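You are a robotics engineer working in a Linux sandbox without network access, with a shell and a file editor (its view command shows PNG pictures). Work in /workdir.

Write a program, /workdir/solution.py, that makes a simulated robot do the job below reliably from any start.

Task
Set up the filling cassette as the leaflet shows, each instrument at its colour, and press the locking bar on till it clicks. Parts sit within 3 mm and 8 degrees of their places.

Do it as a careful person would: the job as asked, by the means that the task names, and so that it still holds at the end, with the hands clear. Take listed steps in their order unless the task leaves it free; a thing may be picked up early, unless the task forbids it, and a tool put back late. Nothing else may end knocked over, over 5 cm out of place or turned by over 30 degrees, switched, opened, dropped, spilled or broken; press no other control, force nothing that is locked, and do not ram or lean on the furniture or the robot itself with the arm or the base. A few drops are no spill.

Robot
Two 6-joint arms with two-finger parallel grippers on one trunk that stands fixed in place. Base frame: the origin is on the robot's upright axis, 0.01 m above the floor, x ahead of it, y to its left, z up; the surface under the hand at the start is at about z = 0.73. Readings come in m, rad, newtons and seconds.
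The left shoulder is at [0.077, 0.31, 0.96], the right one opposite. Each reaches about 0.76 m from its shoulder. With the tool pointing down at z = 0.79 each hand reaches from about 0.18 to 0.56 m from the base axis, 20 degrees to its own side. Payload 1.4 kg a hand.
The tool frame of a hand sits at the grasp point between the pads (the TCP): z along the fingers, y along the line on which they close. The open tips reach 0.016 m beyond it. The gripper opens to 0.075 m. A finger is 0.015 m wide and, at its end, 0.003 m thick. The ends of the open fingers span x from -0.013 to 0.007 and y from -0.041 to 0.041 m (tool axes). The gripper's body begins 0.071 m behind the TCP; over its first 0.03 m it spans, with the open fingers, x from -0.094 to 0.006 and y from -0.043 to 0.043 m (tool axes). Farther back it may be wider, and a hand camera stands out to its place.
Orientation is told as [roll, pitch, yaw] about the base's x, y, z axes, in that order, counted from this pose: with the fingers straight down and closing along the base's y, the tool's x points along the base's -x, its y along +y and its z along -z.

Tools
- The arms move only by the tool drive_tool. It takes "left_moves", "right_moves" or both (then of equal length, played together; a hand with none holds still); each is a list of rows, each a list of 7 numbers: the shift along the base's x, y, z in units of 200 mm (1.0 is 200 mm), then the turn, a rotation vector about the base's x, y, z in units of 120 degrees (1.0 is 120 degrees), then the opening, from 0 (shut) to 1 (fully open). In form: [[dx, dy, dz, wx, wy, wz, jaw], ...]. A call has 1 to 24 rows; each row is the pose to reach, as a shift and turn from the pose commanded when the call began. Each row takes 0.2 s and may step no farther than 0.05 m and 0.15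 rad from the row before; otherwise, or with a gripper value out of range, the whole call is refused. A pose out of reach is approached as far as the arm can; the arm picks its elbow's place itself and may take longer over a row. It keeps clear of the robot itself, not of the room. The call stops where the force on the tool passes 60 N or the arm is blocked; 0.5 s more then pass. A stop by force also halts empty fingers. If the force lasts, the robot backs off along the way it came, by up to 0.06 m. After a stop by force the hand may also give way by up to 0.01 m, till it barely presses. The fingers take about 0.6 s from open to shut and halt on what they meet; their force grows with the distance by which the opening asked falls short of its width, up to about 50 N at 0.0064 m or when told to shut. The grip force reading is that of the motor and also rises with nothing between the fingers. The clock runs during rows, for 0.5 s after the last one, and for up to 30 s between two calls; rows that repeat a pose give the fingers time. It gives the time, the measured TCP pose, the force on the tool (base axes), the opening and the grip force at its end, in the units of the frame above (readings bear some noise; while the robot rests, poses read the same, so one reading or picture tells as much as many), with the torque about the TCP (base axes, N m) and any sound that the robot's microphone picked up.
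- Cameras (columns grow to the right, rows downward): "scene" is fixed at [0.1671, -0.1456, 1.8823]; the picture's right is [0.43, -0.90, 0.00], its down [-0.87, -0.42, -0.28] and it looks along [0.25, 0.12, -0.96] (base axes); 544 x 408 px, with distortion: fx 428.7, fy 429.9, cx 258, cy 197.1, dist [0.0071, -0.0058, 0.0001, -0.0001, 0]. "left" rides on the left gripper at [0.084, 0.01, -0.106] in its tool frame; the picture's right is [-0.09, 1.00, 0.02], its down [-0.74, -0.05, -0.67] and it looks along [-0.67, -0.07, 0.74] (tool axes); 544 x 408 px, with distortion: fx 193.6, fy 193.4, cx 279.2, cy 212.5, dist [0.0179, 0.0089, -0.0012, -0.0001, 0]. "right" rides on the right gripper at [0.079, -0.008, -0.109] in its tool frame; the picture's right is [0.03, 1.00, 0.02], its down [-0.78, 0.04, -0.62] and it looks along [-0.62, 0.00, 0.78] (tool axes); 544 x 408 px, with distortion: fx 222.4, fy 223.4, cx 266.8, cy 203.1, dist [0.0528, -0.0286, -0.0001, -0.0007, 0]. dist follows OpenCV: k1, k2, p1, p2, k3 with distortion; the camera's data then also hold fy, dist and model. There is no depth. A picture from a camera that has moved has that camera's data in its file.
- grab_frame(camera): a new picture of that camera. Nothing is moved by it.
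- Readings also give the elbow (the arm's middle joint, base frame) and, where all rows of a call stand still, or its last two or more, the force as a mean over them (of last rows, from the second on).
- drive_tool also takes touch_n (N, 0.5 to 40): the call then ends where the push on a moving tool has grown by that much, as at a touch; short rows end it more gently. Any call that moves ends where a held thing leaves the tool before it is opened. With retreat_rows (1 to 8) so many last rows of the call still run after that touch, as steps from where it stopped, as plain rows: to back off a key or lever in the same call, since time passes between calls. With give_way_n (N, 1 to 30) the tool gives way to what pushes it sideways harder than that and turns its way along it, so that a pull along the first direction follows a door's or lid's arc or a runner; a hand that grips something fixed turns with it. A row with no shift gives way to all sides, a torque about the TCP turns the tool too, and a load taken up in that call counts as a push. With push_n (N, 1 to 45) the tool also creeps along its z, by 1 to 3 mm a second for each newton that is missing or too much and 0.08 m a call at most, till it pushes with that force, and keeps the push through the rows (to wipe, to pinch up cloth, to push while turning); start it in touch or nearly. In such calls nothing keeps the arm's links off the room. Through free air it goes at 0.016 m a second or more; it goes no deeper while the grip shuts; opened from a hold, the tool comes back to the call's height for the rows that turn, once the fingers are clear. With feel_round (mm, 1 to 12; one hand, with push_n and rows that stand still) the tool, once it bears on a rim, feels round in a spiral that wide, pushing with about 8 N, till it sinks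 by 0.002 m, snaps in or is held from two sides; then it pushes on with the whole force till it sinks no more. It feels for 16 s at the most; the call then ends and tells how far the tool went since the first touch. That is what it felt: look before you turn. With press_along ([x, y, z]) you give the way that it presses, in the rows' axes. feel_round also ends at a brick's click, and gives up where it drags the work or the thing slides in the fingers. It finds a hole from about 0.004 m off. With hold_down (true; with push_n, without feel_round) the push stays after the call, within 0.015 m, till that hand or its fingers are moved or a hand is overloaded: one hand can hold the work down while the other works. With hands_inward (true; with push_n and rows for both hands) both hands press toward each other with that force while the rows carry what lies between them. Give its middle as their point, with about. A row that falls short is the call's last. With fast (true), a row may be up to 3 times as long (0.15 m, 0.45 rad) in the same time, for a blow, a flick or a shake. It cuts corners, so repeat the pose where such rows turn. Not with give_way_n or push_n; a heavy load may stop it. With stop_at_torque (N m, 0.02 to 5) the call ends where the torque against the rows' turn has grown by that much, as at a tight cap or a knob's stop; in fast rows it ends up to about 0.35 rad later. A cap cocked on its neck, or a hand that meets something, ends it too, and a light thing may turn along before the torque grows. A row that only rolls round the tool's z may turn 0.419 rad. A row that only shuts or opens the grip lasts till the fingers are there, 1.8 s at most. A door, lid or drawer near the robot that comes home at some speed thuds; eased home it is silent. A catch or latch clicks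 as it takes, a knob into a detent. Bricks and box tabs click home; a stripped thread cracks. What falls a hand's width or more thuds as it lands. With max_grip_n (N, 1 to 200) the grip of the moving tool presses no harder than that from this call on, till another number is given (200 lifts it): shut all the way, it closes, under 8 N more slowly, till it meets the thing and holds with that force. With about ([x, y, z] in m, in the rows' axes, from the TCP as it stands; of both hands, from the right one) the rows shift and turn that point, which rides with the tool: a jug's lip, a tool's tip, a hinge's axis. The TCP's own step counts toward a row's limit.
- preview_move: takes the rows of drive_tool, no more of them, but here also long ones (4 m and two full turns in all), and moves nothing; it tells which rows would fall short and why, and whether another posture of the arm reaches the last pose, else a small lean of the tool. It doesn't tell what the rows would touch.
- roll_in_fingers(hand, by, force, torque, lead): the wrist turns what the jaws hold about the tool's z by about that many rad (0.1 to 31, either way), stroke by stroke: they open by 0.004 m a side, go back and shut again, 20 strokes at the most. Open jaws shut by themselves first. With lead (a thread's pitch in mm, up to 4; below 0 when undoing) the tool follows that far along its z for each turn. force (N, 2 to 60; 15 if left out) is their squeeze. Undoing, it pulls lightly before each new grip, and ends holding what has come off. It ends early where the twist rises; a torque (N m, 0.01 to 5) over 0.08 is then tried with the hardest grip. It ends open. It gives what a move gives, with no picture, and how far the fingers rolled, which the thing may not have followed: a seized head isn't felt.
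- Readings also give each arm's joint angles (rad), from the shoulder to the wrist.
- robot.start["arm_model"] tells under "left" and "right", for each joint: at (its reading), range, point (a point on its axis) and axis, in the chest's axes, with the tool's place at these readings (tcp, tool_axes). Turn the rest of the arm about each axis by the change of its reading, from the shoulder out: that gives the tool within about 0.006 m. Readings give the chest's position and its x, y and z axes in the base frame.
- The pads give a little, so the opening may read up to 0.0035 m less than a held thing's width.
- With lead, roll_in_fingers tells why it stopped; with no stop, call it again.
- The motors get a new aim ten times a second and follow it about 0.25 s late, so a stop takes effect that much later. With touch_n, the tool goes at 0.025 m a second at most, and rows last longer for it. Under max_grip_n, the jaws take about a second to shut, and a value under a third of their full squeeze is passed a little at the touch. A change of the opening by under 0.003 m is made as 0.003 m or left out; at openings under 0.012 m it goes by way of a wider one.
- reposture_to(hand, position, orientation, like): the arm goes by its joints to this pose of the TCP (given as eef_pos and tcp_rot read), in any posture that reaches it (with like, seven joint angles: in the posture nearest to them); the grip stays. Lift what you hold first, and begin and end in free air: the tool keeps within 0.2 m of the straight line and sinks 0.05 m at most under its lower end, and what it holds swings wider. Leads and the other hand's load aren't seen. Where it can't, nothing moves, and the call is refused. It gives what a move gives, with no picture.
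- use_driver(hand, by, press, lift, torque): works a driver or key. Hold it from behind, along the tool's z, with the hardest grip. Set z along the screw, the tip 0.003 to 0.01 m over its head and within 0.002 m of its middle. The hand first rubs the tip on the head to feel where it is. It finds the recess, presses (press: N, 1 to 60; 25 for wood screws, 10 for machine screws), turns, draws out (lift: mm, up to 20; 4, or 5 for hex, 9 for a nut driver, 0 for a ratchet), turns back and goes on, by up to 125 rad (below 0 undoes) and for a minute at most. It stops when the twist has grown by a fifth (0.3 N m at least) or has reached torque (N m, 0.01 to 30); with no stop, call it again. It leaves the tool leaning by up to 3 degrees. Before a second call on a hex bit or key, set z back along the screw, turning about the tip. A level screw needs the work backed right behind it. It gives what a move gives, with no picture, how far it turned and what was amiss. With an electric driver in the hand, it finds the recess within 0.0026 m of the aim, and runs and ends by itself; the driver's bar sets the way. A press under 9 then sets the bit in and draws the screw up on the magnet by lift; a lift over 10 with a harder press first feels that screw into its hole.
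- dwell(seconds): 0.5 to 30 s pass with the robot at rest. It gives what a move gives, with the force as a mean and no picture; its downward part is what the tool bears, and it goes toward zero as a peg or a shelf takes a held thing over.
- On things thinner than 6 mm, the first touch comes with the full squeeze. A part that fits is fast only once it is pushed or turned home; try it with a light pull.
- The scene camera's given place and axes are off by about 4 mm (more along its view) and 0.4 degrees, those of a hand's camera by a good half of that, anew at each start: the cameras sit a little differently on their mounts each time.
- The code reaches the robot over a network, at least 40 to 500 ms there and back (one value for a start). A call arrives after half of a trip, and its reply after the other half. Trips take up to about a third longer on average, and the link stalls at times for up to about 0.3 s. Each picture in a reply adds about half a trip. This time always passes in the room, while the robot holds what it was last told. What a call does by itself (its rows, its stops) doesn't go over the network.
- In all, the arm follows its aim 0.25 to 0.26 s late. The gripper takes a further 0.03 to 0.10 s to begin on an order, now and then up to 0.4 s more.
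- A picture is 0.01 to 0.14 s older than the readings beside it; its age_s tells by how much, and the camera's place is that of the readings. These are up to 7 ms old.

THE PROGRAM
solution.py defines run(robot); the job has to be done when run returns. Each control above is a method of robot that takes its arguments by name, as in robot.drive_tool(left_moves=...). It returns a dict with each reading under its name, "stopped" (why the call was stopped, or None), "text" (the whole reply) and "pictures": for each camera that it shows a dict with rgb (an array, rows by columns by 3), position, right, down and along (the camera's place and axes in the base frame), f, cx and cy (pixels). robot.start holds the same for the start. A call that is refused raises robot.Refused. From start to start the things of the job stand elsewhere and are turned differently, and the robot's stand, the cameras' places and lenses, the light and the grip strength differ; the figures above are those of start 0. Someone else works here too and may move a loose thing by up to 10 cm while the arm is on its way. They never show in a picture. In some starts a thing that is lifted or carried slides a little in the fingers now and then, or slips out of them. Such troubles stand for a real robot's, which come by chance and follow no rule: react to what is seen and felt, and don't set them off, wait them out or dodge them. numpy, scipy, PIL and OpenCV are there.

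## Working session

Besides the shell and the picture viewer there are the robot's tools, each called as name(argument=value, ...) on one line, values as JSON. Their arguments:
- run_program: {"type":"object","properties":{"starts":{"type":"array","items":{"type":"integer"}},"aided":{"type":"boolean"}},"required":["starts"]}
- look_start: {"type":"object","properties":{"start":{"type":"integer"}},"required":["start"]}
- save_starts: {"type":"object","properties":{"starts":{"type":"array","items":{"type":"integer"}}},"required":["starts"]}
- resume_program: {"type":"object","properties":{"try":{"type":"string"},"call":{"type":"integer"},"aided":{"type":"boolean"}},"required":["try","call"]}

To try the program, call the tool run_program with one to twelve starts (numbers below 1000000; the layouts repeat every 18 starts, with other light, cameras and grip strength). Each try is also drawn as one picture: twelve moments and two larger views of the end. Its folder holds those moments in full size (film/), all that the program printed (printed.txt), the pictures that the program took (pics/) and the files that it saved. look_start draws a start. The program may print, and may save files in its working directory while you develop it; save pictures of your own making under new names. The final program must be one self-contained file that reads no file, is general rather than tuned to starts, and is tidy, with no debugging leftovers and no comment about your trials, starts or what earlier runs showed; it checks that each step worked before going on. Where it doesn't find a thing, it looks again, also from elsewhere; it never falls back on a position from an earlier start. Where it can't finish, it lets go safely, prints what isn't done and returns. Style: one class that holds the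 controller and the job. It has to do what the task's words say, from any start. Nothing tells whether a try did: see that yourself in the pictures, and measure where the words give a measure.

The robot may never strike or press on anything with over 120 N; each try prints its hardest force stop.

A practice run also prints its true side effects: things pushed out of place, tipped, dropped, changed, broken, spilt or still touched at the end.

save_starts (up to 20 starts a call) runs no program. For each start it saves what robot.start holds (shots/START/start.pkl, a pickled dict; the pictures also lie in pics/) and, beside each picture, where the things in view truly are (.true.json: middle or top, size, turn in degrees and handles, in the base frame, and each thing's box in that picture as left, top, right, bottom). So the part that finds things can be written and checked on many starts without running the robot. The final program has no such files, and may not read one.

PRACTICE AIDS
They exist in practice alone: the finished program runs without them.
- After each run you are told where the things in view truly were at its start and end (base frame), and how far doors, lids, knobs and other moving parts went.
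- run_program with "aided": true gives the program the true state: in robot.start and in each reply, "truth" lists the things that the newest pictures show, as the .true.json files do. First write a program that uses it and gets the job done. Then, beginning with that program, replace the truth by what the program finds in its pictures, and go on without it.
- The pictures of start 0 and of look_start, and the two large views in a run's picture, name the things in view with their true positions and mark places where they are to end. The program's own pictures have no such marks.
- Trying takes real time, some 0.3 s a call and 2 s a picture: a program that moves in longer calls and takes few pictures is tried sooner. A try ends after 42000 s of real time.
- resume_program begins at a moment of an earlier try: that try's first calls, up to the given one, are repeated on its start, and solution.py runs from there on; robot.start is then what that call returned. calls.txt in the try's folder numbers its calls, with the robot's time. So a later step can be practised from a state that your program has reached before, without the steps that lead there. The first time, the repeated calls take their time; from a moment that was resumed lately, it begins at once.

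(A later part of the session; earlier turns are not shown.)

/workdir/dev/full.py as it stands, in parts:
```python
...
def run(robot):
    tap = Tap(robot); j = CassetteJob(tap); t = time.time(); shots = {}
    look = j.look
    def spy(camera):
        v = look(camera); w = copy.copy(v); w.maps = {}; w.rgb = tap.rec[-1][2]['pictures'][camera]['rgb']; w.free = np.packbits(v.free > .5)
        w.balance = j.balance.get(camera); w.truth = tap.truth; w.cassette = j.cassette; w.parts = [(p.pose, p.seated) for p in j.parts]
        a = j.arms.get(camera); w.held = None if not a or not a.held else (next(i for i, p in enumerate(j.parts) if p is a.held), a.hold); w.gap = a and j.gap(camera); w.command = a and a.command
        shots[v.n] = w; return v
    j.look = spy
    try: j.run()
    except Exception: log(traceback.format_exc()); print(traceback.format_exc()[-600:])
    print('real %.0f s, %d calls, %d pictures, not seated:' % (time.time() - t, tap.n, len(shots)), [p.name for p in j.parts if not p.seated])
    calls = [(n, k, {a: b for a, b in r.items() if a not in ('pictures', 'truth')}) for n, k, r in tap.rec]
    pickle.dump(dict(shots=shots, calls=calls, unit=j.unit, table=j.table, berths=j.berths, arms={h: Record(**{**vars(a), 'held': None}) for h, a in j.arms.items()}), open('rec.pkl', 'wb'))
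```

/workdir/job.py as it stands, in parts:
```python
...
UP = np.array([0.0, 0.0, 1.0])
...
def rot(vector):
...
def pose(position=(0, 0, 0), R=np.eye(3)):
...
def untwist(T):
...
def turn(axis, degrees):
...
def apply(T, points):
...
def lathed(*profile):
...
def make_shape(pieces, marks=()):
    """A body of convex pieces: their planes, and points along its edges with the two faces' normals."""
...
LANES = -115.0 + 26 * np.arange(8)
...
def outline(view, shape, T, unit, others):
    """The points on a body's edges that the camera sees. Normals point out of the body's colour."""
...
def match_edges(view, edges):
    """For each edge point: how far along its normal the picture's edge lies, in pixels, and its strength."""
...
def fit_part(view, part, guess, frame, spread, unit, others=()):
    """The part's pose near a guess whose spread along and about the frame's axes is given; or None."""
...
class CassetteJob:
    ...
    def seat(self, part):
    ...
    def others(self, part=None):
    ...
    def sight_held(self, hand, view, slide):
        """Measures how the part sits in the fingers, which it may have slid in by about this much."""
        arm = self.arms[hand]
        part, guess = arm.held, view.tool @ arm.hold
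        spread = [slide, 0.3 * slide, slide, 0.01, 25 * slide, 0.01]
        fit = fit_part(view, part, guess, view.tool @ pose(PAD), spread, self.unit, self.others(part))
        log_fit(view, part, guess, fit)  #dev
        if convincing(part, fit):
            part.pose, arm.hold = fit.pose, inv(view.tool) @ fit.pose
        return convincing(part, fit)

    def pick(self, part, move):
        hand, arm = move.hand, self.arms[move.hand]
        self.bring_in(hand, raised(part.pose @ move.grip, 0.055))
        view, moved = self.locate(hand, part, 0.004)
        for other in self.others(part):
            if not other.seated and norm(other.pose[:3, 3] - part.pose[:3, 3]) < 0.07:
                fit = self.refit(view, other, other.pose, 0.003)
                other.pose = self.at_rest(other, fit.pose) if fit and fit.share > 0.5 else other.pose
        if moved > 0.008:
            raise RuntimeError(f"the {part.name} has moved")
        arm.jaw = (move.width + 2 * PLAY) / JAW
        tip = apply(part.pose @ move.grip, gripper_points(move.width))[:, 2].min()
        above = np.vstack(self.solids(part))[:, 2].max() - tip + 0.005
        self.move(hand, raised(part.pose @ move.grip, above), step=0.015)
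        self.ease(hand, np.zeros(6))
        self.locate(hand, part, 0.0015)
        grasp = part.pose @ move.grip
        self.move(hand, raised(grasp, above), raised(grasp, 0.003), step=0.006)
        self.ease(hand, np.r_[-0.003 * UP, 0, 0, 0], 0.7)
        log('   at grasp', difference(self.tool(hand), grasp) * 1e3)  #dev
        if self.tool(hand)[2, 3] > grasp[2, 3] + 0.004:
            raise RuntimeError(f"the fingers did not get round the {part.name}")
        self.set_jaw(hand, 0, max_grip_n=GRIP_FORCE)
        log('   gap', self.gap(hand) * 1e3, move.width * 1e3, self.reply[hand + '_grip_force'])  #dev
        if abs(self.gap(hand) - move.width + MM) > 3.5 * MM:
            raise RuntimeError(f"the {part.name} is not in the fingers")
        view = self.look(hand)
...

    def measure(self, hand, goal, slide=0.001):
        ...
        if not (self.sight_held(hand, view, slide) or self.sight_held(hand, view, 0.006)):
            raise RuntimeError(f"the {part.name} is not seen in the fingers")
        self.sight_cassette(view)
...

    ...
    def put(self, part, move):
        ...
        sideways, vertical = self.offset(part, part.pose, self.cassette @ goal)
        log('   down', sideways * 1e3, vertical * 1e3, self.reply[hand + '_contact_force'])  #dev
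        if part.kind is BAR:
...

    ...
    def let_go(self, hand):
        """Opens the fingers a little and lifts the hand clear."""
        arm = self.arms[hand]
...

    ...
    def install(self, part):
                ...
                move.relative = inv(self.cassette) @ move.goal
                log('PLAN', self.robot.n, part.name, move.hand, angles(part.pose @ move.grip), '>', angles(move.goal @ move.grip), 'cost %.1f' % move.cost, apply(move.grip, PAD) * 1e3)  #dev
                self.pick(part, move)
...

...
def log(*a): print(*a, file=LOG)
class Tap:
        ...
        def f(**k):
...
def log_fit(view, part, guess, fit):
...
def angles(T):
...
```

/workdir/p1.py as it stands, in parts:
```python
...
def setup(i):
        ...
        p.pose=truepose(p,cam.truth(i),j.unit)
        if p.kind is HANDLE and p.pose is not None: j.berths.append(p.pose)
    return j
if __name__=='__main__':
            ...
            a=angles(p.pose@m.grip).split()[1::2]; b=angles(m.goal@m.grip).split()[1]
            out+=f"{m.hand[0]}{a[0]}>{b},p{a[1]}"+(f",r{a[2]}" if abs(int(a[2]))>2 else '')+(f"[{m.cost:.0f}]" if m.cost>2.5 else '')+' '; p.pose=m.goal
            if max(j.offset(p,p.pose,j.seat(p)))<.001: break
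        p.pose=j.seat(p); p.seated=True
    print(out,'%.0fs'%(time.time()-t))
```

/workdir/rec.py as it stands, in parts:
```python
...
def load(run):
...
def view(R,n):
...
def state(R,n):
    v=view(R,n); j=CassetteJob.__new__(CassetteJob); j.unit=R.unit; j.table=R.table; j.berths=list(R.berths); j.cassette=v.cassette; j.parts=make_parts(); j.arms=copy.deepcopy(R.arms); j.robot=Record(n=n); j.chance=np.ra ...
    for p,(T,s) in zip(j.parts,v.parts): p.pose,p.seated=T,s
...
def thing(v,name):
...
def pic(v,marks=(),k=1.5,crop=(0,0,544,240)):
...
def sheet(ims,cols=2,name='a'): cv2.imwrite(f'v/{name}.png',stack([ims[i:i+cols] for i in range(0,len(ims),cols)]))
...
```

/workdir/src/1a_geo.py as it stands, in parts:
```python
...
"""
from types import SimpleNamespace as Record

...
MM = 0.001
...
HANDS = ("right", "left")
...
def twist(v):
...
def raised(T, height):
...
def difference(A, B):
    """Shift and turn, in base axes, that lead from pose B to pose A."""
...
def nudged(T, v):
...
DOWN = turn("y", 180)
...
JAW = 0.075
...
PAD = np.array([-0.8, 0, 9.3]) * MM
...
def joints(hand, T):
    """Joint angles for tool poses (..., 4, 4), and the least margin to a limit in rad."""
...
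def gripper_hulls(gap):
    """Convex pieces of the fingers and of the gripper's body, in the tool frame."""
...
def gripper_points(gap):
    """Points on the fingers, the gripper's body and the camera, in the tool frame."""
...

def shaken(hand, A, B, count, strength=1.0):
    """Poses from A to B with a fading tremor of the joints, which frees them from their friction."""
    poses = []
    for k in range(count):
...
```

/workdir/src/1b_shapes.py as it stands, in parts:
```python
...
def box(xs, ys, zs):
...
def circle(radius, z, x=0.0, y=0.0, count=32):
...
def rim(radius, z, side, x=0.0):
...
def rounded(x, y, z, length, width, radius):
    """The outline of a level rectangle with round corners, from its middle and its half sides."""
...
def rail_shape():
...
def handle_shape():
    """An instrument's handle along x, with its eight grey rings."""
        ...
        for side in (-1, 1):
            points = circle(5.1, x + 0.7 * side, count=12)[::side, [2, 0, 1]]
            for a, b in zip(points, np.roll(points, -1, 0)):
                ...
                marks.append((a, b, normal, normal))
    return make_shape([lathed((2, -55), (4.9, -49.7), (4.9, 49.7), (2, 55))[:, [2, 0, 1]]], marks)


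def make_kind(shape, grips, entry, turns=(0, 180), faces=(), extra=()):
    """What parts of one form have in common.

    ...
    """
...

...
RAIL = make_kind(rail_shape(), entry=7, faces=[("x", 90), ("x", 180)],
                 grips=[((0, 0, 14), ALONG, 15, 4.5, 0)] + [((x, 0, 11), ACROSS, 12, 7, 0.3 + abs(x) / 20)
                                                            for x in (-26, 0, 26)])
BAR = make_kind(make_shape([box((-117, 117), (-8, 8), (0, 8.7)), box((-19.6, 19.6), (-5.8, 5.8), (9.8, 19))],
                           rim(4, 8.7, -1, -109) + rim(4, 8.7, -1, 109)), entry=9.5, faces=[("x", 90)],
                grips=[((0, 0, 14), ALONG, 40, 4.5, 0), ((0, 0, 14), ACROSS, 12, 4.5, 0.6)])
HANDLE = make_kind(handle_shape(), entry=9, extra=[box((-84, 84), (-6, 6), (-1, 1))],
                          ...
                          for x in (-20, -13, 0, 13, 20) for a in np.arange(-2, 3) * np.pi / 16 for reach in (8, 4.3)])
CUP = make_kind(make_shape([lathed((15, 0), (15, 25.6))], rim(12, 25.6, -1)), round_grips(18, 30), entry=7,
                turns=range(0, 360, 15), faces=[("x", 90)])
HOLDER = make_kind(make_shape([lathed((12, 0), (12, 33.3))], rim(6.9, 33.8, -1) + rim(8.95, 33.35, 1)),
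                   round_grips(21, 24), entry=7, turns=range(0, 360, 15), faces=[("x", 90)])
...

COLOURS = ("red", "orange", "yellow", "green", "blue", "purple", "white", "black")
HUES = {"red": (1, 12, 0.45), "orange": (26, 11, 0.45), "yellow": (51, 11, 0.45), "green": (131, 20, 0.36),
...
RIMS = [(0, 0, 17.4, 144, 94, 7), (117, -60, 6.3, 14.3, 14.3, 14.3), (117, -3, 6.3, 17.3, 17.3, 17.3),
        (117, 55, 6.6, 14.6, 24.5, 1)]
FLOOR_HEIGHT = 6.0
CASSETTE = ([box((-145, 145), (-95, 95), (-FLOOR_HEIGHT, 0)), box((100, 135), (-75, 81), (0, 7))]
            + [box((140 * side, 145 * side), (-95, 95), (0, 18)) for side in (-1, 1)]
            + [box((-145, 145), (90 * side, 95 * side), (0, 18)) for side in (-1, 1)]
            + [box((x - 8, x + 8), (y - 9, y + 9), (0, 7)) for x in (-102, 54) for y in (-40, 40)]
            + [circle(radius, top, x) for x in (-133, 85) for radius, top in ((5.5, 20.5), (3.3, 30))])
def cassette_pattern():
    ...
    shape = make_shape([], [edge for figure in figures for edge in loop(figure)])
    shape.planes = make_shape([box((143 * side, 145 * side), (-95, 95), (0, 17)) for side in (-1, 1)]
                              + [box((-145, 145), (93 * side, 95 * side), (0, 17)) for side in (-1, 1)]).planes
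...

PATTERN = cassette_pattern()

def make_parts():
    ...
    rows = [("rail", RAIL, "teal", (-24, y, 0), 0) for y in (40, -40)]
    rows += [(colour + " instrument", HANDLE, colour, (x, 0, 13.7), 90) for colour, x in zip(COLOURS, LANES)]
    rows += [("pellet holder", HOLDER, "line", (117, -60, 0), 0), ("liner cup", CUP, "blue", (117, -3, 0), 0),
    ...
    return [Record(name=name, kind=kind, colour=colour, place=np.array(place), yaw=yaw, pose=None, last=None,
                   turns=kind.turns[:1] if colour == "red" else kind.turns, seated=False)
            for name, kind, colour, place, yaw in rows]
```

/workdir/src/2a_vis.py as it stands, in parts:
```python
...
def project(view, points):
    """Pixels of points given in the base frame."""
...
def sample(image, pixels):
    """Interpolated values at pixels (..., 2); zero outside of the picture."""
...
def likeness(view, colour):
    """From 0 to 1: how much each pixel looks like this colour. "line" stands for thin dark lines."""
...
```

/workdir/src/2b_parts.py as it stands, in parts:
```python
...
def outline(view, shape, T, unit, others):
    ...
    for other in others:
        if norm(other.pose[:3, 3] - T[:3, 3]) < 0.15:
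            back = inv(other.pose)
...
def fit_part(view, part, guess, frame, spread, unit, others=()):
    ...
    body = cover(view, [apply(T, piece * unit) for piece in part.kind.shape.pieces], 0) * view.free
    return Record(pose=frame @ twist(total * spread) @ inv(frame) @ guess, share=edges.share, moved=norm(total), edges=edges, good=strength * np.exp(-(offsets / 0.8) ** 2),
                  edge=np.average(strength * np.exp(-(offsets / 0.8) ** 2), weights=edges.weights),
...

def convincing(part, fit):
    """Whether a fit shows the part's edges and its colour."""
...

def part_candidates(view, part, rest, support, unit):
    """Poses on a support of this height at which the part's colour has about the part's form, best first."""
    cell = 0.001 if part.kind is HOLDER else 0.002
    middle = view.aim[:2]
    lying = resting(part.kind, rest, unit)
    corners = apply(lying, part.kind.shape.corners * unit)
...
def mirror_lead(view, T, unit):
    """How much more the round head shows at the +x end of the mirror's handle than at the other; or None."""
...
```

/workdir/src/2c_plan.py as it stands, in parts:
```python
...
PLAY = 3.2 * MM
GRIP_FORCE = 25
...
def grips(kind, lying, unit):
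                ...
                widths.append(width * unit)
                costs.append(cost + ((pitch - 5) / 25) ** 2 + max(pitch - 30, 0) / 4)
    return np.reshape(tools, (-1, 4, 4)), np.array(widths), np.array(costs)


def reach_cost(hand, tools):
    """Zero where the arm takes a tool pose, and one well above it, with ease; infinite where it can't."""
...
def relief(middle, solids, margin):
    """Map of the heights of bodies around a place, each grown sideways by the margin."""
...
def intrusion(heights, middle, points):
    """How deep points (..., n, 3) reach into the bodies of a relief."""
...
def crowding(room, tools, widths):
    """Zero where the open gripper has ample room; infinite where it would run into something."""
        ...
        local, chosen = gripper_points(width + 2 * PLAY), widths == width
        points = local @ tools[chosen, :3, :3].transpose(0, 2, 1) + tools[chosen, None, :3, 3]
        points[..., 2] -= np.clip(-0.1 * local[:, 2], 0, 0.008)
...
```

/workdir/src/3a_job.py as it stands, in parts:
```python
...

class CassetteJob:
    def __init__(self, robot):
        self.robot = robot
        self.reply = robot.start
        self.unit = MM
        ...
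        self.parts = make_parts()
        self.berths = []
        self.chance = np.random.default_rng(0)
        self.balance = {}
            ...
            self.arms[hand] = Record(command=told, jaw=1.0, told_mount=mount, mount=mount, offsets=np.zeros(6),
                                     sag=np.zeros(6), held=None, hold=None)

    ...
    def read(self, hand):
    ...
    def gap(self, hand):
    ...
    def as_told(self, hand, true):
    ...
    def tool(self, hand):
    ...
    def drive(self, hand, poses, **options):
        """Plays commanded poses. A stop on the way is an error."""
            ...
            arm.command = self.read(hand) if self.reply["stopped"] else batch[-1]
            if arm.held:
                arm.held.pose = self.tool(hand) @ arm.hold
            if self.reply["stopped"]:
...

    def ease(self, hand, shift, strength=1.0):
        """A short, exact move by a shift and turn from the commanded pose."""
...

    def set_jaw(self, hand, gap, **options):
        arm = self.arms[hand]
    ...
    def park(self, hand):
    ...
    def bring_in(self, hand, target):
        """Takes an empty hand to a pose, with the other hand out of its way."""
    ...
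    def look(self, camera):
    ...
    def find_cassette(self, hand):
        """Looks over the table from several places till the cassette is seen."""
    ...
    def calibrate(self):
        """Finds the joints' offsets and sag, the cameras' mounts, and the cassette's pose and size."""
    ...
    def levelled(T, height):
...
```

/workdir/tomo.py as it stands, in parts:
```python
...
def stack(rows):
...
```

```bash
cd /workdir && cat > h1.py <<'E'
from rec import *
R=load('008'); C=pickle.load(open('c2.pkl','rb')); u=R.unit
ims=[]
for n,i in ((154,2),(184,3),(268,5),(347,6),(425,8),(456,9)):
    j,v=state(R,n); j.cassette=C[n]; p=j.parts[i]
    for o in j.parts[:i]: o.pose=j.seat(o)
    S=j.seat(p); f=fit_part(v,p,S,S,[.002,.001,.003,1e-4,.003,.01],u,j.others(p)); g=fit_part(v,p,S,S,[.002,.001,.0001,1e-4,.001,.01],u,j.others(p))
    t=thing(v,p.colour if i>2 else 'red m'); c=thing(v,'filling'); tr=rot(-UP*np.radians(c['yaw']+90))@(np.array(t['centre'])-c['centre'])
    print(n,p.name,untwist(inv(S)@f.pose)*1e3,untwist(inv(S)@g.pose)*1e3,'%.2f %.2f'%(f.edge,g.edge),'true %.1f'%(tr[0]*1e3))
    x,y=project(v,apply(S,[-.025,0,0])).astype(int)
    ims.append(pic(v,[(g.edges.pixels,(0,255,0))],6,(x-18,max(y-55,0),x+18,y+60)))
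sheet(ims,6)
E
python3 h1.py
```

```text
154 red instrument [ 1.  -0.2  2.4  0.   0.4  3. ] [ 3.5 -0.5  0.  -0.   0.   2.3] 0.56 0.51 true 1.5
184 orange instrument [ 0.2  0.1  0.6 -0.   0.2 -3.1] [ 0.6  0.1  0.  -0.  -0.  -3.3] 0.72 0.70 true -0.4
268 green instrument [-0.8 -0.2 -0.9  0.  -0.1  2.7] [-1.1 -0.1 -0.   0.   0.   2.5] 0.48 0.50 true -2.3
347 blue instrument [-0.3 -0.4  2.3  0.  -0.4  1.5] [ 0.8 -0.6  0.  -0.  -0.1  1.4] 0.50 0.49 true -0.2
425 white instrument [ 1.9 -0.9  1.3  0.   1.2 -2.2] [ 2.8 -1.   0.  -0.  -0.1 -2.4] 0.83 0.78 true 2.0
456 black instrument [ 0.5 -0.9  2.1  0.   0.6 -1.7] [ 2.4 -1.   0.  -0.  -0.2 -0.7] 0.67 0.64 true 1.0
```

View /workdir/v/a.png

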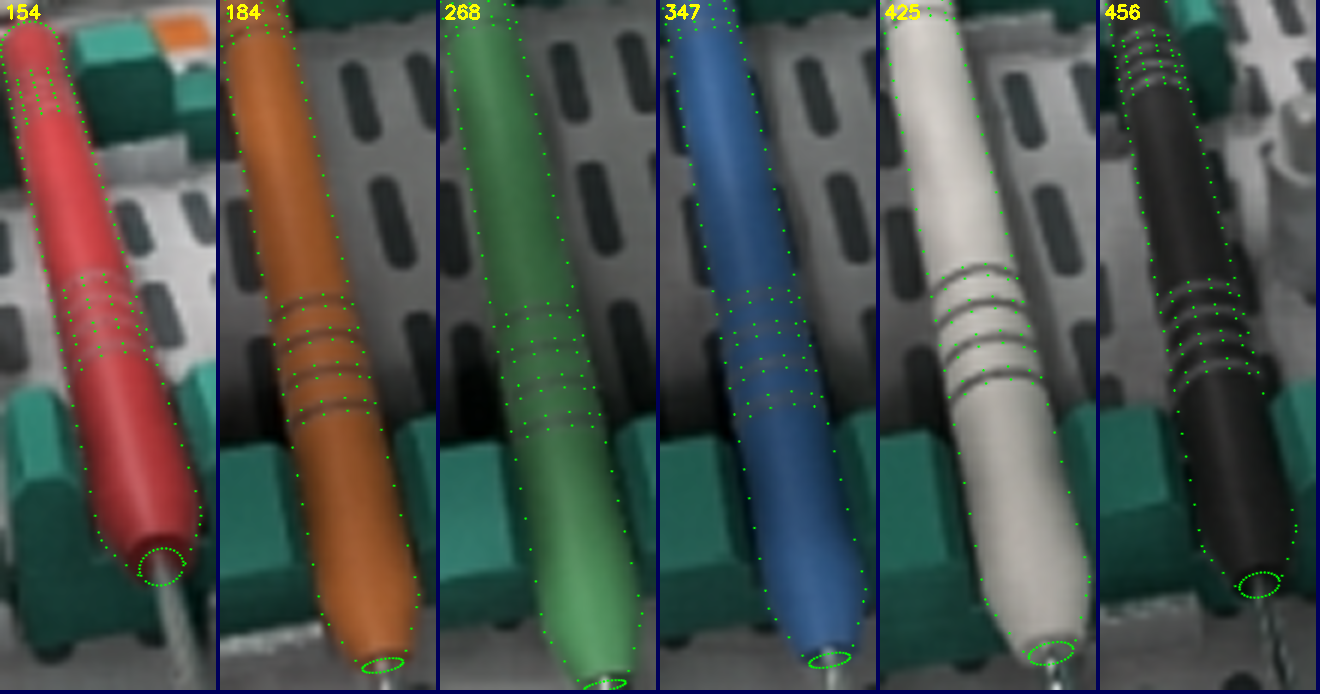

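```bash
cd /workdir && cat > h2.py <<'E'
from rec import *
np.set_printoptions(precision=2)
R=load('008'); C=pickle.load(open('c2.pkl','rb')); u=R.unit
v=R.shots[687]
for t in v.truth: print(t['name'][:9],t['foot_top_z'],t['size'],end='; ')
print()
done={2:154,3:184,4:214,5:268,6:347,7:398,8:425,9:456}
ns=[n for n in sorted(C) if n>=154][::3]
S={n:state(R,n) for n in ns}
# shape: radius, cone start, end, end radius, z
def shape(p): return make_shape([lathed((p[3],-p[2]),(p[0],-p[1]),(p[0],p[1]),(p[3],p[2]))[:,[2,0,1]]])
def deform(P,p,q):
    x=np.sign(P[:,0])*np.interp(abs(P[:,0]),[0,p[1],p[2]],[0,q[1],q[2]]); k=np.interp(abs(x),[q[1],q[2]],[q[0],q[3]])/np.interp(abs(P[:,0]),[p[1],p[2]],[p[0],p[3]])
    return np.c_[x,P[:,1:]*k[:,None]]
x=np.r_[4.9,49.7,54.5,2.8,15.0,np.array([[a,0,0] for a in (1.5,-.4,0,-2,0,0.5,2,1)]).ravel()]
def T(x,i,n): o=x[5+3*(i-2):][:3]; return C[n]@pose(np.array([LANES[i-2]+o[1],o[0],x[4]])*u)@turn('z',90+o[2])
for it in range(4):
    sh=shape(x); obs=[]
    for n,(j,v) in S.items():
        for i in done:
            if n>=done[i]:
                Ti=T(x,i,n); e=outline(v,sh,Ti,u,j.others(j.parts[i]))
                if len(e.points)<10: continue
                off,st=match_edges(v,e); P=apply(inv(Ti),e.points)/u
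                obs.append((n,i,P,e.pixels+off[:,None]*e.normals,e.normals,np.sqrt(st*e.weights*(norm(e.points-v.camera[:3,3],axis=1)<.2))))
    p=x.copy()
    f=lambda q:np.concatenate([((project(S[n][1],apply(T(q,i,n),deform(P,p,q)*u))-px)*N).sum(1)*w for n,i,P,px,N,w in obs])
    r=least_squares(f,x,loss='cauchy',f_scale=.4,max_nfev=5); x=r.x; print(x[:5],x[5::3],x[6::3],np.median(abs(r.fun)))
pickle.dump(x,open('h2.pkl','wb'))
E
python3 h2.py
```

```text
filling c [0.732, 0.77] [0.306, 0.2, 0.038]; silicone  [0.738, 0.759] [0.219, 0.013, 0.021]; silicone  [0.738, 0.759] [0.219, 0.013, 0.021]; red mirro [0.746, 0.762] [0.021, 0.174, 0.011]; orange ex [0.747, 0.761] [0.013, 0.175, 0.011]; yellow po [0.747, 0.761] [0.017, 0.175, 0.011]; green exc [0.747, 0.76] [0.011, 0.171, 0.011]; blue plug [0.747, 0.76] [0.011, 0.171, 0.011]; purple bu [0.747, 0.76] [0.011, 0.171, 0.011]; white lin [0.747, 0.76] [0.011, 0.173, 0.011]; black com [0.747, 0.76] [0.011, 0.169, 0.011]; red bur s [0.738, 0.778] [0.025, 0.046, 0.04]; liner cup [0.738, 0.768] [0.032, 0.032, 0.03]; pellet ho [0.735, 0.777] [0.025, 0.025, 0.037]; locking b [0.77, 0.793] [0.247, 0.017, 0.021]; cassette  [0.732, 0.997] [0.42, 0.193, 0.265]; 
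[ 5.03 48.98 54.16  2.75 14.78] [ 1.39 -0.52 -0.25 -2.   -0.12  0.51  2.04  1.18] [ 0.32  0.2   0.19 -0.08  0.26  0.37  0.85  0.99] 0.12295318571572755
[ 5.05 48.75 54.15  2.8  14.72] [ 1.55 -0.24 -0.16 -1.74 -0.08  0.68  2.05  1.32] [ 0.35  0.24  0.25 -0.07  0.41  0.6   0.82  0.91] 0.10735370241914653
[ 5.06 48.67 54.08  2.83 14.72] [ 1.62 -0.07 -0.07 -1.76 -0.14  0.7   1.98  1.26] [ 0.36  0.25  0.25 -0.06  0.48  0.72  0.81  0.9 ] 0.09990951421120543
[ 5.06 48.71 54.01  2.87 14.71] [ 1.74 -0.05  0.2  -1.82 -0.2   0.66  1.92  1.21] [ 0.35  0.25  0.24 -0.07  0.5   0.72  0.81  0.89] 0.09365771387126258
```

```bash
cd /workdir && cat > h3.py <<'E'
from rec import *
np.set_printoptions(precision=2)
R=load('008'); C=pickle.load(open('c2.pkl','rb')); u=R.unit; x=pickle.load(open('h2.pkl','rb'))
def T(x,i,n): o=x[5+3*(i-2):][:3]; return C[n]@pose(np.array([LANES[i-2]+o[1],o[0],x[4]])*u)@turn('z',90+o[2])
xs=np.arange(-38,-14,.05)
for i,n in ((3,208),(4,234),(8,443),(9,456)):
    v=view(R,n); Ti=T(x,i,n); e=apply(inv(Ti),v.camera[:3,3]); a=np.arctan2(e[1],e[2])+np.linspace(-.5,.5,15)
    P=np.stack(np.broadcast_arrays(xs[None],5.05*np.sin(a)[:,None],5.05*np.cos(a)[:,None]),-1)
    g=sample(v.rgb.mean(-1),project(v,apply(Ti,P*u))).mean(0); d=abs(np.convolve(np.gradient(g),np.ones(9),'same'))
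    print(i,np.array([xs[k] for k in range(10,len(d)-10) if d[k]==d[k-10:k+10].max() and d[k]>.4*d.max()]))
ims=[]
for n,i in ((484,10),(514,10),(599,11),(647,11),(687,11)):
    j,v=state(R,n); j.cassette=C[n]; p=j.parts[i]; S=j.seat(p)
    f=fit_part(v,p,S,S,[.002,.002,.003,1e-4,1e-4,1e-4],u,j.others(p)); print(n,untwist(inv(S)@f.pose)[:3]*1e3)
    a,b=project(v,apply(S,[0,0,.015])).astype(int); a=min(max(a,36),508)
    ims.append(pic(v,[(f.edges.pixels,(0,255,0))],4.5,(a-35,max(b-38,0),a+35,b+38)))
sheet(ims,5)
E
python3 h3.py
```

```text
3 [-32.45 -31.4  -28.45 -27.45 -24.4  -23.55 -20.55 -19.55]
4 [-32.2 -31.1 -28.1 -27.3 -24.2 -23.2 -20.2 -19.1]
8 [-32.85 -31.5  -29.   -27.4  -25.   -23.25 -20.9  -19.55]
9 [-32.45 -31.2  -28.6  -27.2  -24.55 -23.2  -20.65 -19.35]
484 [ 0.94 -0.28  0.38]
514 [ 0.61 -1.13  1.08]
599 [0.46 0.03 1.62]
647 [ 0.27 -0.12  1.91]
687 [3.7  0.08 1.69]
```

View /workdir/v/a.png

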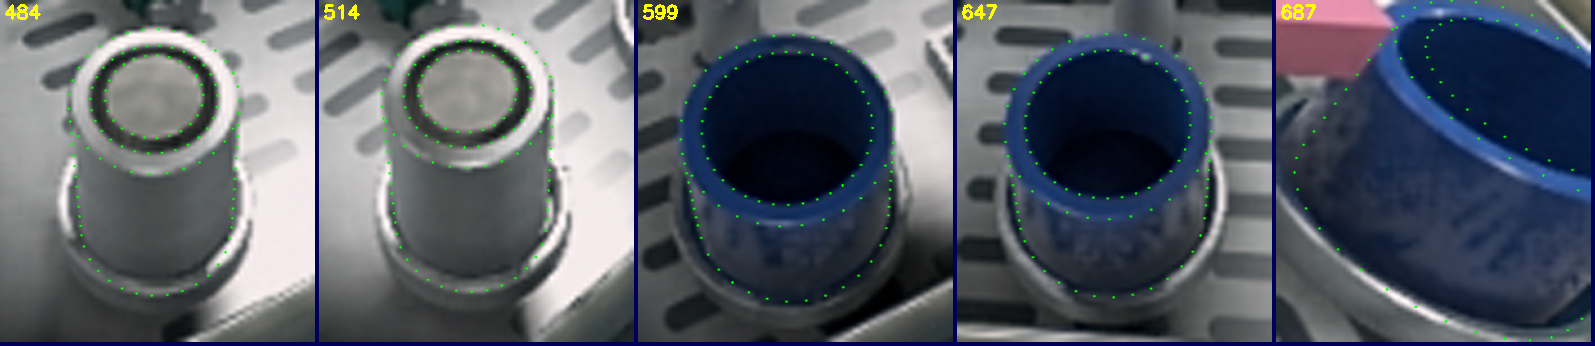

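```bash
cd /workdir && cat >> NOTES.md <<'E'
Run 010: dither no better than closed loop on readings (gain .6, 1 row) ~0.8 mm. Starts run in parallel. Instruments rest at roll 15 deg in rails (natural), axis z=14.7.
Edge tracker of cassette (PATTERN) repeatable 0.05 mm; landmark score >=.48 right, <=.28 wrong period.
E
python3 - <<'E'
s=open('src/1a_geo.py').read()
s=s[:s.index('\n\ndef shaken')]
open('src/1a_geo.py','w').write(s)

s=open('src/1b_shapes.py').read()
s=s.replace("circle(5.1, x + 0.7 * side","circle(5.1, x + 0.6 * side")
s=s.replace("lathed((2, -55), (4.9, -49.7), (4.9, 49.7), (2, 55))","lathed((2.9, -54), (5.03, -48.7), (5.03, 48.7), (2.9, 54))")
s=s.replace("(x, 0, 13.7), 90","(x, 0, 14.7), 90")
s=s.replace("lathed((15, 0), (15, 25.6))], rim(12, 25.6, -1))","lathed((15, 0.3), (15, 27.6))], rim(12, 27.6, -1))")
s=s.replace("lathed((12, 0), (12, 33.3))], rim(6.9, 33.8, -1) + rim(8.95, 33.35, 1))","lathed((12, 0.3), (12, 33.9))], rim(6.9, 34.4, -1) + rim(8.95, 34, 1))")
s=s.replace('''                 grips=[((0, 0, 14), ALONG, 15, 4.5, 0)] + [((x, 0, 11), ACROSS, 12, 7, 0.3 + abs(x) / 20)
                                                            for x in (-26, 0, 26)])''','''                 grips=[((0, 0, 14), ALONG, 15, 4.5, 0), ((0, 0, 19), ALONG, 15, 4.5, 2)]
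                 + [((x, 0, 11), ACROSS, 12, 7, 0.3 + abs(x) / 20) for x in (-26, 0, 26)])''')
s=s.replace('''grips=[((0, 0, 14), ALONG, 40, 4.5, 0), ((0, 0, 14), ACROSS, 12, 4.5, 0.6)])''','''grips=[((0, 0, 14), ALONG, 40, 4.5, 0), ((0, 0, 19), ALONG, 40, 6, 2),
                       ((0, 0, 14), ACROSS, 12, 4.5, 0.6)])''')
a=s.index("    shape.planes = make_shape([box((143"); b=s.index("PATTERN = ")
s=s[:a]+'''    walls = [np.vstack([rounded(x, y, z, *size) for z in (0, 6.3)]) for x, y, _, *size in RIMS[1:]]
    for side in (-1, 1):
        walls += [box((143 * side, 145 * side), (-95, 95), (0, 17)), box((-145, 145), (93 * side, 95 * side), (0, 17))]
    shape.planes = make_shape(walls).planes
    return Record(name="cassette", kind=Record(shape=shape), colour="black")


'''+s[b:]
open('src/1b_shapes.py','w').write(s)

s=open('src/2b_parts.py').read()
a=s.index("    return Record(pose=frame @ twist(total"); b=s.index("def convincing")
s=s[:a]+'''    edges.match = strength * np.exp(-(offsets / 0.8) ** 2)
    return Record(pose=frame @ twist(total * spread) @ inv(frame) @ guess, edges=edges, share=edges.share,
                  edge=np.average(edges.match, weights=edges.weights),
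                  tint=np.average(inner - outer, weights=edges.weights * edges.border + 1e-9),
                  fill=(body * likeness(view, part.colour)).sum() / (body.sum() + 1))


def track_cassette(view, guess, shift, unit, others):
    """The cassette's pose close to a guess, or None. As the slots repeat, patches and rims have to fit too."""
    fit = fit_part(view, PATTERN, guess, view.tool, [shift] * 3 + [2.5 * shift] * 3, unit, others)
    if fit is None or fit.edge < 0.42:
        return None
    edges = fit.edges
    points = apply(inv(fit.pose), edges.points) / unit
    for axis in fit.pose[:3, :2].T:
        flow = project(view, edges.points + MM * axis) - edges.pixels
        weights = edges.weights * ((flow * edges.normals).sum(1) / norm(flow, axis=1)) ** 2
        weights *= (points[:, 2] > 1) | (abs(points[:, 1]) > 70)
        if weights @ edges.match < 0.33 * weights.sum() + 3:
            return None
    return fit.pose


'''+s[b:]
s=s.replace("if norm(other.pose[:3, 3] - T[:3, 3]) < 0.15:","if norm(other.pose[:3, 3] - T[:3, 3]) < 0.17:")
s=s.replace("def part_candidates(view, part, rest, support, unit):","def part_candidates(view, part, rest, middle, support, unit):").replace("    middle = view.aim[:2]\n","")
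open('src/2b_parts.py','w').write(s)

s=open('src/3a_job.py').read()
a=s.index("    def ease("); b=s.index("    def set_jaw")
s=s[:a]+'''    def shift(self, hand, change, **options):
        """A short, slow move by a shift and turn from the commanded pose."""
        start, count = self.arms[hand].command, int(norm(change * [1, 1, 1, 0.1, 0.1, 0.1]) / 0.004) + 1
        self.drive(hand, [nudged(start, change * (k + 1) / count) for k in range(count)], **options)

    def settle(self, hand, target, tolerance):
        """Corrects the command for the joints' friction till the tool is within the tolerance of a true pose."""
        ideal = self.as_told(hand, target)
        for count in range(6):
            error = difference(target, self.tool(hand))
            size = norm(error * [1, 1, 0.5, 0.04, 0.04, 0.08])
            if size < tolerance * (1 + 0.15 * count):
                return
            lead = difference(nudged(self.arms[hand].command, error * (1 if size > 0.002 else 0.65)), ideal)
            limit = np.array([0.005, 0.005, 0.005, 0.03, 0.03, 0.03])
            self.shift(hand, difference(nudged(ideal, np.clip(lead, -limit, limit)), self.arms[hand].command))

'''+s[b:]
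s=s.replace("sag=np.zeros(6), held=None, hold=None)","sag=np.zeros(6), held=None, hold=None, squash=np.eye(4))")
s=s.replace("        self.berths = []\n","        self.vacated = []\n        self.clicked = False\n")
s=s.replace('''            if arm.held:
''','''            self.clicked |= any(word in str(self.reply.get("heard")) for word in ("snap", "click"))
            if arm.held:
''')
s=s.replace("class CassetteJob:\n","class CassetteJob:\n    \"\"\"The controller of both arms, and the job. A RuntimeError stands for a step that has to be tried anew.\"\"\"\n\n")
open('src/3a_job.py','w').write(s)
E
cat > src/3b_job.py <<'E'

    # ------------------------------------------------------------ keeping track of things

    def seat(self, part):
        return self.cassette @ pose(part.place * self.unit) @ turn("z", part.yaw)

    def solids(self, part, T=None):
        return [apply(part.pose if T is None else T, solid * self.unit) for solid in part.kind.solids]

    def foot(self, part, T):
        return apply(T, part.kind.shape.corners * self.unit)[:, 2].min()

    def others(self, part=None):
        return [other for other in self.parts if other is not part and other.pose is not None]

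    def screens(self, part):
        """Everything that may hide some of this part."""
        return self.others(part) + [Record(pose=self.cassette, kind=PATTERN.kind)]

    def over_cassette(self, T):
        return (abs((inv(self.cassette) @ T)[:2, 3]) < np.array([145, 95]) * self.unit).all()

    def offset(self, part, T, goal):
        """The largest distance, sideways and in height, of the part's ends from where they should be."""
        points = part.kind.ends * self.unit
        error = min((apply(T @ option, points) - apply(goal, points) for option in part.turns[:2]), key=norm)
        return norm(error[:, :2], axis=1).max(), abs(error[:, 2]).max()

    def move_cassette(self, found):
        """Takes a new pose for the cassette and for all that lies in it."""
        held = [arm.held for arm in self.arms.values()]
        for part in self.others():
            if self.over_cassette(part.pose) and not any(part is other for other in held):
                part.pose = found @ inv(self.cassette) @ part.pose
        self.cassette = found

    def sight_cassette(self, view):
        """Measures the cassette's pose anew, as this hand in this posture sees it."""
        level = self.levelled(self.cassette, self.table + FLOOR_HEIGHT * self.unit)
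        for guess, shift in ((self.cassette, 0.0025), (level, 0.002), (level, 0.005)):
            found = track_cassette(view, guess, shift, self.unit, self.others())
            log('    cassette', None if found is None else difference(found, self.cassette) * 1e3)  #dev
            if found is not None:
                return self.move_cassette(found)
        self.astray = True
        raise RuntimeError("the cassette is not where it was")

    def regain_cassette(self):
        """Finds the cassette after it has been moved."""
        hand = HANDS[int(self.cassette[1, 3] + self.chance.normal(0, 0.05) > 0)]
        self.park(HANDS[hand == HANDS[0]])
        self.arms[hand].jaw = 1.0
        self.move_cassette(self.levelled(self.find_cassette(hand)[1], self.table + FLOOR_HEIGHT * self.unit))
        self.astray = False

    def at_rest(self, part, T):
        """The pose with a slight tilt taken out; an instrument's roll is taken as none."""
        if part.kind is HANDLE:
            slope = np.arcsin(T[2, 0]) if abs(T[2, 0]) > 0.04 else 0.0
            return pose(T[:3, 3], rot(UP * np.arctan2(T[1, 0], T[0, 0])) @ rot(-ACROSS * slope))
        index = abs(T[2, :3]).argmax()
        lean = np.cross(T[:3, index] * np.sign(T[2, index]), UP)
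        return nudged(T, np.r_[0, 0, 0, lean]) if norm(lean) < 0.025 else T

    def refit(self, view, part, guess, shift, rise=0.003, tilt=0.01):
        """A convincing fit of a lying part within about this shift, rise and tilt of a guess; or None."""
        guess = self.at_rest(part, guess)
        corners = part.kind.shape.corners * self.unit
        yaw = 1e-4 if len(part.turns) > 2 and abs(guess[2, 2]) > 0.9 else min(shift / corners.max(), 0.15)
        frame = guess if part.kind is HANDLE else pose(apply(guess, corners.mean(0)))
        spread = [shift, shift, rise, 1e-4 if part.kind is HANDLE else tilt, tilt, yaw]
        fit = fit_part(view, part, guess, frame, spread, self.unit, self.screens(part))
        log_fit(view, part, guess, fit)  #dev
        return fit if convincing(part, fit) else None

    def locate(self, view, part, shift):
        """Measures the pose of a lying part from close by; gives how far it is from where it was thought to be."""
        before = part.pose
        fits = [self.refit(view, part, before, shift, min(shift, 0.003))]
        if not fits[0] or fits[0].edge < 0.5:
            fits += [self.refit(view, part, before, 0.007), self.refit(view, part, before, 0.004, 0.004, 0.15)]
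        scores = [fit.edge + fit.tint - 0.06 * rank if fit else -1 for rank, fit in enumerate(fits)]
        part.last, part.pose = before, fits[np.argmax(scores)].pose if any(fits) else None
        if part.pose is None:
            raise RuntimeError(f"the {part.name} is not where it was")
        return max(self.offset(part, part.pose, before))

    def judge(self, view, part):
        """Looks whether a part sits in its seat."""
        seat = self.seat(part)
        fit = fit_part(view, part, seat, seat, [0.0015, 0.0015, 0.0002, 0.001, 0.001, 0.015], self.unit,
                       self.screens(part))
        log_fit(view, part, seat, fit)  #dev
        part.seated = convincing(part, fit) and norm(difference(fit.pose, seat)[:3]) < part.kind.leeway * MM
        log('  JUDGE', view.n, part.name, part.seated, fit and untwist(inv(seat) @ fit.pose)[:3] * 1e3, fit and '%.2f' % fit.edge)  #dev
        if part.seated:
            part.pose = fit.pose
        return part.seated

    def detect(self, view, part, around):
        """Looks for a part anywhere in a picture of a place."""
        best, lead = None, 0
        for rest in part.kind.rests:
            for support in (16, 3) if part.kind is HANDLE else (5,):
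                for T in part_candidates(view, part, rest, around, self.table + support * self.unit, self.unit):
                    for tilt in (0.01,) if part.last is None else (0.01, 0.15):
                        fit = self.refit(view, part, T, 0.005, 0.003 + 0.03 * tilt, tilt)
                        if fit and fit.share > (0.7 if part.last is None else 0.5) and not self.taken(part, fit.pose):
                            score = fit.edge + fit.tint + 0.1 * rest[2, 2] - 0.5 * tilt
                            best, lead = (fit.pose, score) if score > lead else (best, lead)
        if best is not None and len(part.turns) == 1:
            lead = mirror_lead(view, self.at_rest(part, best), self.unit)
            log('    mirror', lead)  #dev
            best = None if lead is None or abs(lead) < 0.03 else best @ turn("z", 0 if lead > 0 else 180)
        if best is not None:
            part.pose = self.at_rest(part, best)
            log('  found', view.n, part.name, best[:3, 3] * 1e3, best[2, :3])  #dev

    def taken(self, part, T):
        """Whether a part at this pose would have its middle within another part."""
        for other in self.others(part):
            corners = other.kind.shape.corners
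            middle = apply(inv(other.pose) @ T, part.kind.shape.corners.mean(0) * self.unit) / self.unit
            if ((middle > corners.min(0) - 2) & (middle < corners.max(0) + 2)).all():
                return True
        return False

    def look_at(self, aim, distance, heading=0):
        """A picture of a place on the table by the hand that gets there best; None if neither does."""
        poses, costs = [], []
        for yaw in range(-90, 91, 15):
            for pitch in range(-20, 31, 10):
                T = pose(aim) @ turn("z", yaw) @ turn("y", -pitch) @ DOWN
                poses.append(T @ pose(np.array([0.33, 0, -0.94]) * distance - [0.08, 0, -0.11]))
                costs.append(abs(pitch + 5) / 20 + abs(yaw - heading) / 60 + 100 * (poses[-1][2, 3] < self.table + 0.08))
        costs = np.array([costs + reach_cost(hand, np.array(poses)) for hand in HANDS])
        costs += [[norm(self.tool(hand)[:2, 3] - aim[:2])] for hand in HANDS]
        if costs.min() > 100:
            return None
        side, index = np.unravel_index(costs.argmin(), costs.shape)
        self.bring_in(HANDS[side], poses[index])
        return self.look(HANDS[side])

    def search(self, part):
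        """Looks where the part was last, or beside its fellows, and from there on over the table."""
        fellows = [other for other in self.parts if (other.kind is HANDLE) == (part.kind is HANDLE)]
        places = [np.array([x, y]) for x in (0.3, 0.4, 0.5, 0.6) for y in np.arange(-0.54, 0.5, 0.17)]
        visited = []
        for count in range(14):
            near = [other.pose[:2, 3] for other in fellows if other.pose is not None and not other.seated]
            likely = self.cassette[:2, 3] + ([0, 0.3] if part.kind is HANDLE else [0.02, -0.32])
            likely = part.last[:2, 3] if part.last is not None else np.mean(near, 0) if near else likely
            fresh = [p for p in [likely + [x, 0] for x in (0, 0.07, -0.075)] + places
                     if all(norm((p - seen) * [1, 0.6]) > 0.05 for seen in visited)]
            visited.append(min(fresh, key=lambda p: norm(p - likely)))
            distance = 0.27 if part.kind is HANDLE else 0.23
            view = self.look_at(np.r_[visited[-1], self.table + 0.02], distance, self.chance.normal(0, 30) * (count > 1))
            log(' search', part.name, visited[-1] * 1e3)  #dev
            for other in fellows if view else ():
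                if other.pose is None:
                    self.detect(view, other, visited[-1])
            if part.pose is not None:
                return
        raise RuntimeError(f"the {part.name} was not found")

    def survey(self, view, part):
        """Measures anew what lies around a part; what is gone from there counts as lost."""
        for other in self.others(part):
            if not other.seated and norm(other.pose[:3, 3] - part.pose[:3, 3]) < 0.08:
                fit = self.refit(view, other, other.pose, 0.003)
                if fit and fit.share > 0.5:
                    other.pose = self.at_rest(other, fit.pose)

    # ------------------------------------------------------------ planning

    def obstacles(self, part):
        solids = [apply(self.cassette, solid * self.unit) for solid in CASSETTE]
        return solids + [solid for other in self.others(part) for solid in self.solids(other)]

    def room(self, part, T):
        """What stands around a part at this pose, with a tight and with an ample margin."""
        foot, middle = self.foot(part, T), T[:3, 3]
        solids = [box((-1, 2), (-1, 1), (min(foot, self.table + 0.007),))] + self.obstacles(part)
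        if part.kind is HANDLE and foot > self.table + 0.009 and not self.over_cassette(T):
            solids += [apply(self.at_rest(part, T), rib * self.unit) for rib in RACK_RIBS]
        return Record(middle=middle, reliefs=[relief(middle, solids, MM), relief(middle, solids, 4.5 * MM)])

    def best_move(self, part, start, goals, boldness=0.0):
        """The best hand, grip and end pose for carrying a part from a start to one place; or None."""
        tools, widths, costs = grips(part.kind, start, self.unit)
        costs = costs + boldness * self.chance.random(len(costs))
        ends = goals[:, None] @ tools
        total = np.array([costs + reach_cost(hand, start @ tools) + reach_cost(hand, ends) for hand in HANDS])
        total += lean_cost(start @ tools) + lean_cost(ends)
        usable = np.isfinite(total).any((0, 1))
        if not usable.any():
            return None
        total[..., usable] += crowding(self.room(part, start), start @ tools[usable], widths[usable])
        h, t, g = np.unravel_index(np.argsort(total, None)[:1500], total.shape)
        total = total[h, t, g] + crowding(self.room(part, goals[0]), ends[t, g], widths[g])
        i = total.argmin()
        move = Record(hand=HANDS[h[i]], grip=tools[g[i]], width=widths[g[i]], goal=goals[t[i]], cost=total[i])
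        return move if np.isfinite(move.cost) else None

    def stopovers(self, part):
        """Free places where a part can be set down in order to take it anew."""
        size = part.kind.shape.corners.max()
        spots = [T for kind, T in self.vacated if (kind is HANDLE) == (part.kind is HANDLE)
                 and kind.shape.corners.max() > 0.7 * size]
        if part.kind is HANDLE:
            spots += [self.seat(other) for other in self.parts if other.kind is HANDLE]
            spots += [self.cassette @ pose(np.array([-24, 0, 5]) * self.unit)]
        elif not self.over_cassette(part.pose):
            spots += [self.upright(part, part.pose)]
        points = (part.kind.shape.points[::7] * [1, 0.8, 0] + [0, 0, 3]) * self.unit
        solids = self.obstacles(part)
        return [T for T in spots if intrusion(relief(T[:3, 3], solids, 0.2 * MM), T[:3, 3], apply(T, points)) < 0]

    def upright(self, part, T):
        """The pose in which a part would stand where it lies."""
        return self.levelled(T, self.foot(part, T))

    def tipped_up(self, part, spot):
        """Poses over a spot from which a toppled part, let go, falls a quarter turn nearer to upright."""
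        R, poses = part.pose[:3, :3], []
        axis = np.cross(R[:, 2], UP) if R[2, 2] > -0.7 else R[:, 0]
        angle = np.arccos(R[2, 2]) if R[2, 2] > -0.7 else np.pi / 2
        standing = rot(axis / norm(axis) * angle) @ R
        heading = np.arctan2(spot[1, 0], spot[0, 0]) - np.arctan2(standing[1, 0], standing[0, 0])
        for yaw in (0, 180) if part.kind in (RAIL, BAR) else range(0, 360, 30):
            for tilt in np.radians([12, 24]):
                T = pose(spot[:3, 3], rot(UP * (heading + np.radians(yaw))) @ rot(axis / norm(axis) * (angle - tilt)) @ R)
                poses.append(raised(T, spot[2, 3] - self.foot(part, T)))
        return np.array(poses)

    def plan(self, part, boldness):
        """The next move that brings the part to its seat, or nearer to it."""
        seats = self.seat(part) @ np.array(part.turns)
        toppled = part.kind is not HANDLE and part.pose[2, 2] < 0.7
        best = None if toppled else self.best_move(part, part.pose, seats, boldness)
        final = best
        for spot in self.stopovers(part) if best is None or best.cost > 6 else ():
            goals = self.tipped_up(part, spot) if toppled else spot @ np.array(part.kind.turns)
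            first = self.best_move(part, part.pose, goals, boldness)
            second = first and self.best_move(part, spot if toppled else first.goal, seats)
            if second and (best is None or first.cost + second.cost + 2 < best.cost):
                best = first
                best.cost += second.cost + 2
        if best is None:
            part.last, part.pose = part.pose, None
            raise RuntimeError(f"no grip brings the {part.name} to its place")
        best.final, best.guided = best is final, self.over_cassette(best.goal)
        best.relative = inv(self.cassette) @ best.goal
        return best
E
cat > src/3c_job.py <<'E'

    # ------------------------------------------------------------ taking

    def approach(self, part, boldness):
        """Brings a hand over the part and measures it there; gives the move, or None if the part is in its seat."""
        for _ in range(3):
            move = self.plan(part, boldness)
            log('PLAN', self.robot.n, part.name, move.hand, angles(part.pose @ move.grip), '>', angles(move.goal @ move.grip), 'cost %.1f' % move.cost, apply(move.grip, PAD) * 1e3, '' if move.final else move.goal[:3, 3] * 1e3)  #dev
            self.bring_in(move.hand, raised(part.pose @ move.grip, 0.055))
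            view = self.look(move.hand)
            if self.over_cassette(part.pose):
                self.sight_cassette(view)
                if max(self.offset(part, part.pose, self.seat(part))) < 0.004 and self.judge(view, part):
                    return None
            moved = self.locate(view, part, 0.004)
            self.survey(view, part)
            crowded = crowding(self.room(part, part.pose), (part.pose @ move.grip)[None], np.array([move.width]))
            if moved < 0.008 and np.isfinite(crowded):
                return move
        raise RuntimeError(f"the {part.name} could not be measured")

    def pick(self, part, move):
        hand, arm = move.hand, self.arms[move.hand]
        arm.jaw = (move.width + 2 * PLAY) / JAW
        tip = apply(part.pose @ move.grip, gripper_points(move.width))[:, 2].min()
        above = np.vstack(self.solids(part))[:, 2].max() - tip + 0.005
        self.move(hand, raised(part.pose @ move.grip, above + 0.002), step=0.015)
        if self.locate(self.look(hand), part, 0.0015) > 0.005:
            raise RuntimeError(f"the {part.name} has moved")
        grasp = part.pose @ move.grip
        self.settle(hand, raised(grasp, above), 0.001)
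        self.shift(hand, np.r_[0, 0, grasp[2, 3] + MM - self.tool(hand)[2, 3], 0, 0, 0])
        self.settle(hand, grasp, 0.0009)
        log('   at grasp', difference(self.tool(hand), grasp) * 1e3)  #dev
        if self.tool(hand)[2, 3] > grasp[2, 3] + 0.003:
            raise RuntimeError(f"the fingers did not get round the {part.name}")
        self.set_jaw(hand, 0, max_grip_n=GRIP_FORCE)
        log('   gap %.1f' % ((self.gap(hand) - move.width) * 1e3), self.reply[hand + '_grip_force'])  #dev
        if abs(self.gap(hand) - move.width + MM) > 3.5 * MM:
            raise RuntimeError(f"the {part.name} is not in the fingers")
        view = self.look(hand)
        hold = inv(view.tool) @ part.pose
        hold = pose(-ACROSS * apply(hold @ move.grip, PAD)[1]) @ hold
        part.last, part.seated = part.pose, False
        arm.held, arm.hold, arm.squash = part, hold, np.eye(4)
        if part.kind is RAIL and abs(hold[1, 0]) > 0.9 and self.sight_held(view, 0.003):
            # The soft rail shortens in the grip, which makes it look farther away than it is.
            true, seen = (norm((inv(T) @ arm.mount)[1:3, 3]) for T in (hold, arm.hold))
            arm.hold, arm.squash = hold, np.diag([np.clip(true / seen, 0.9, 1), 1, 1, 1])
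            log('   squash %.3f' % arm.squash[0, 0])  #dev
        self.sight_held(view, 0.001)
        if not self.over_cassette(part.last) and not any(norm(T - part.last) < 0.02 for _, T in self.vacated):
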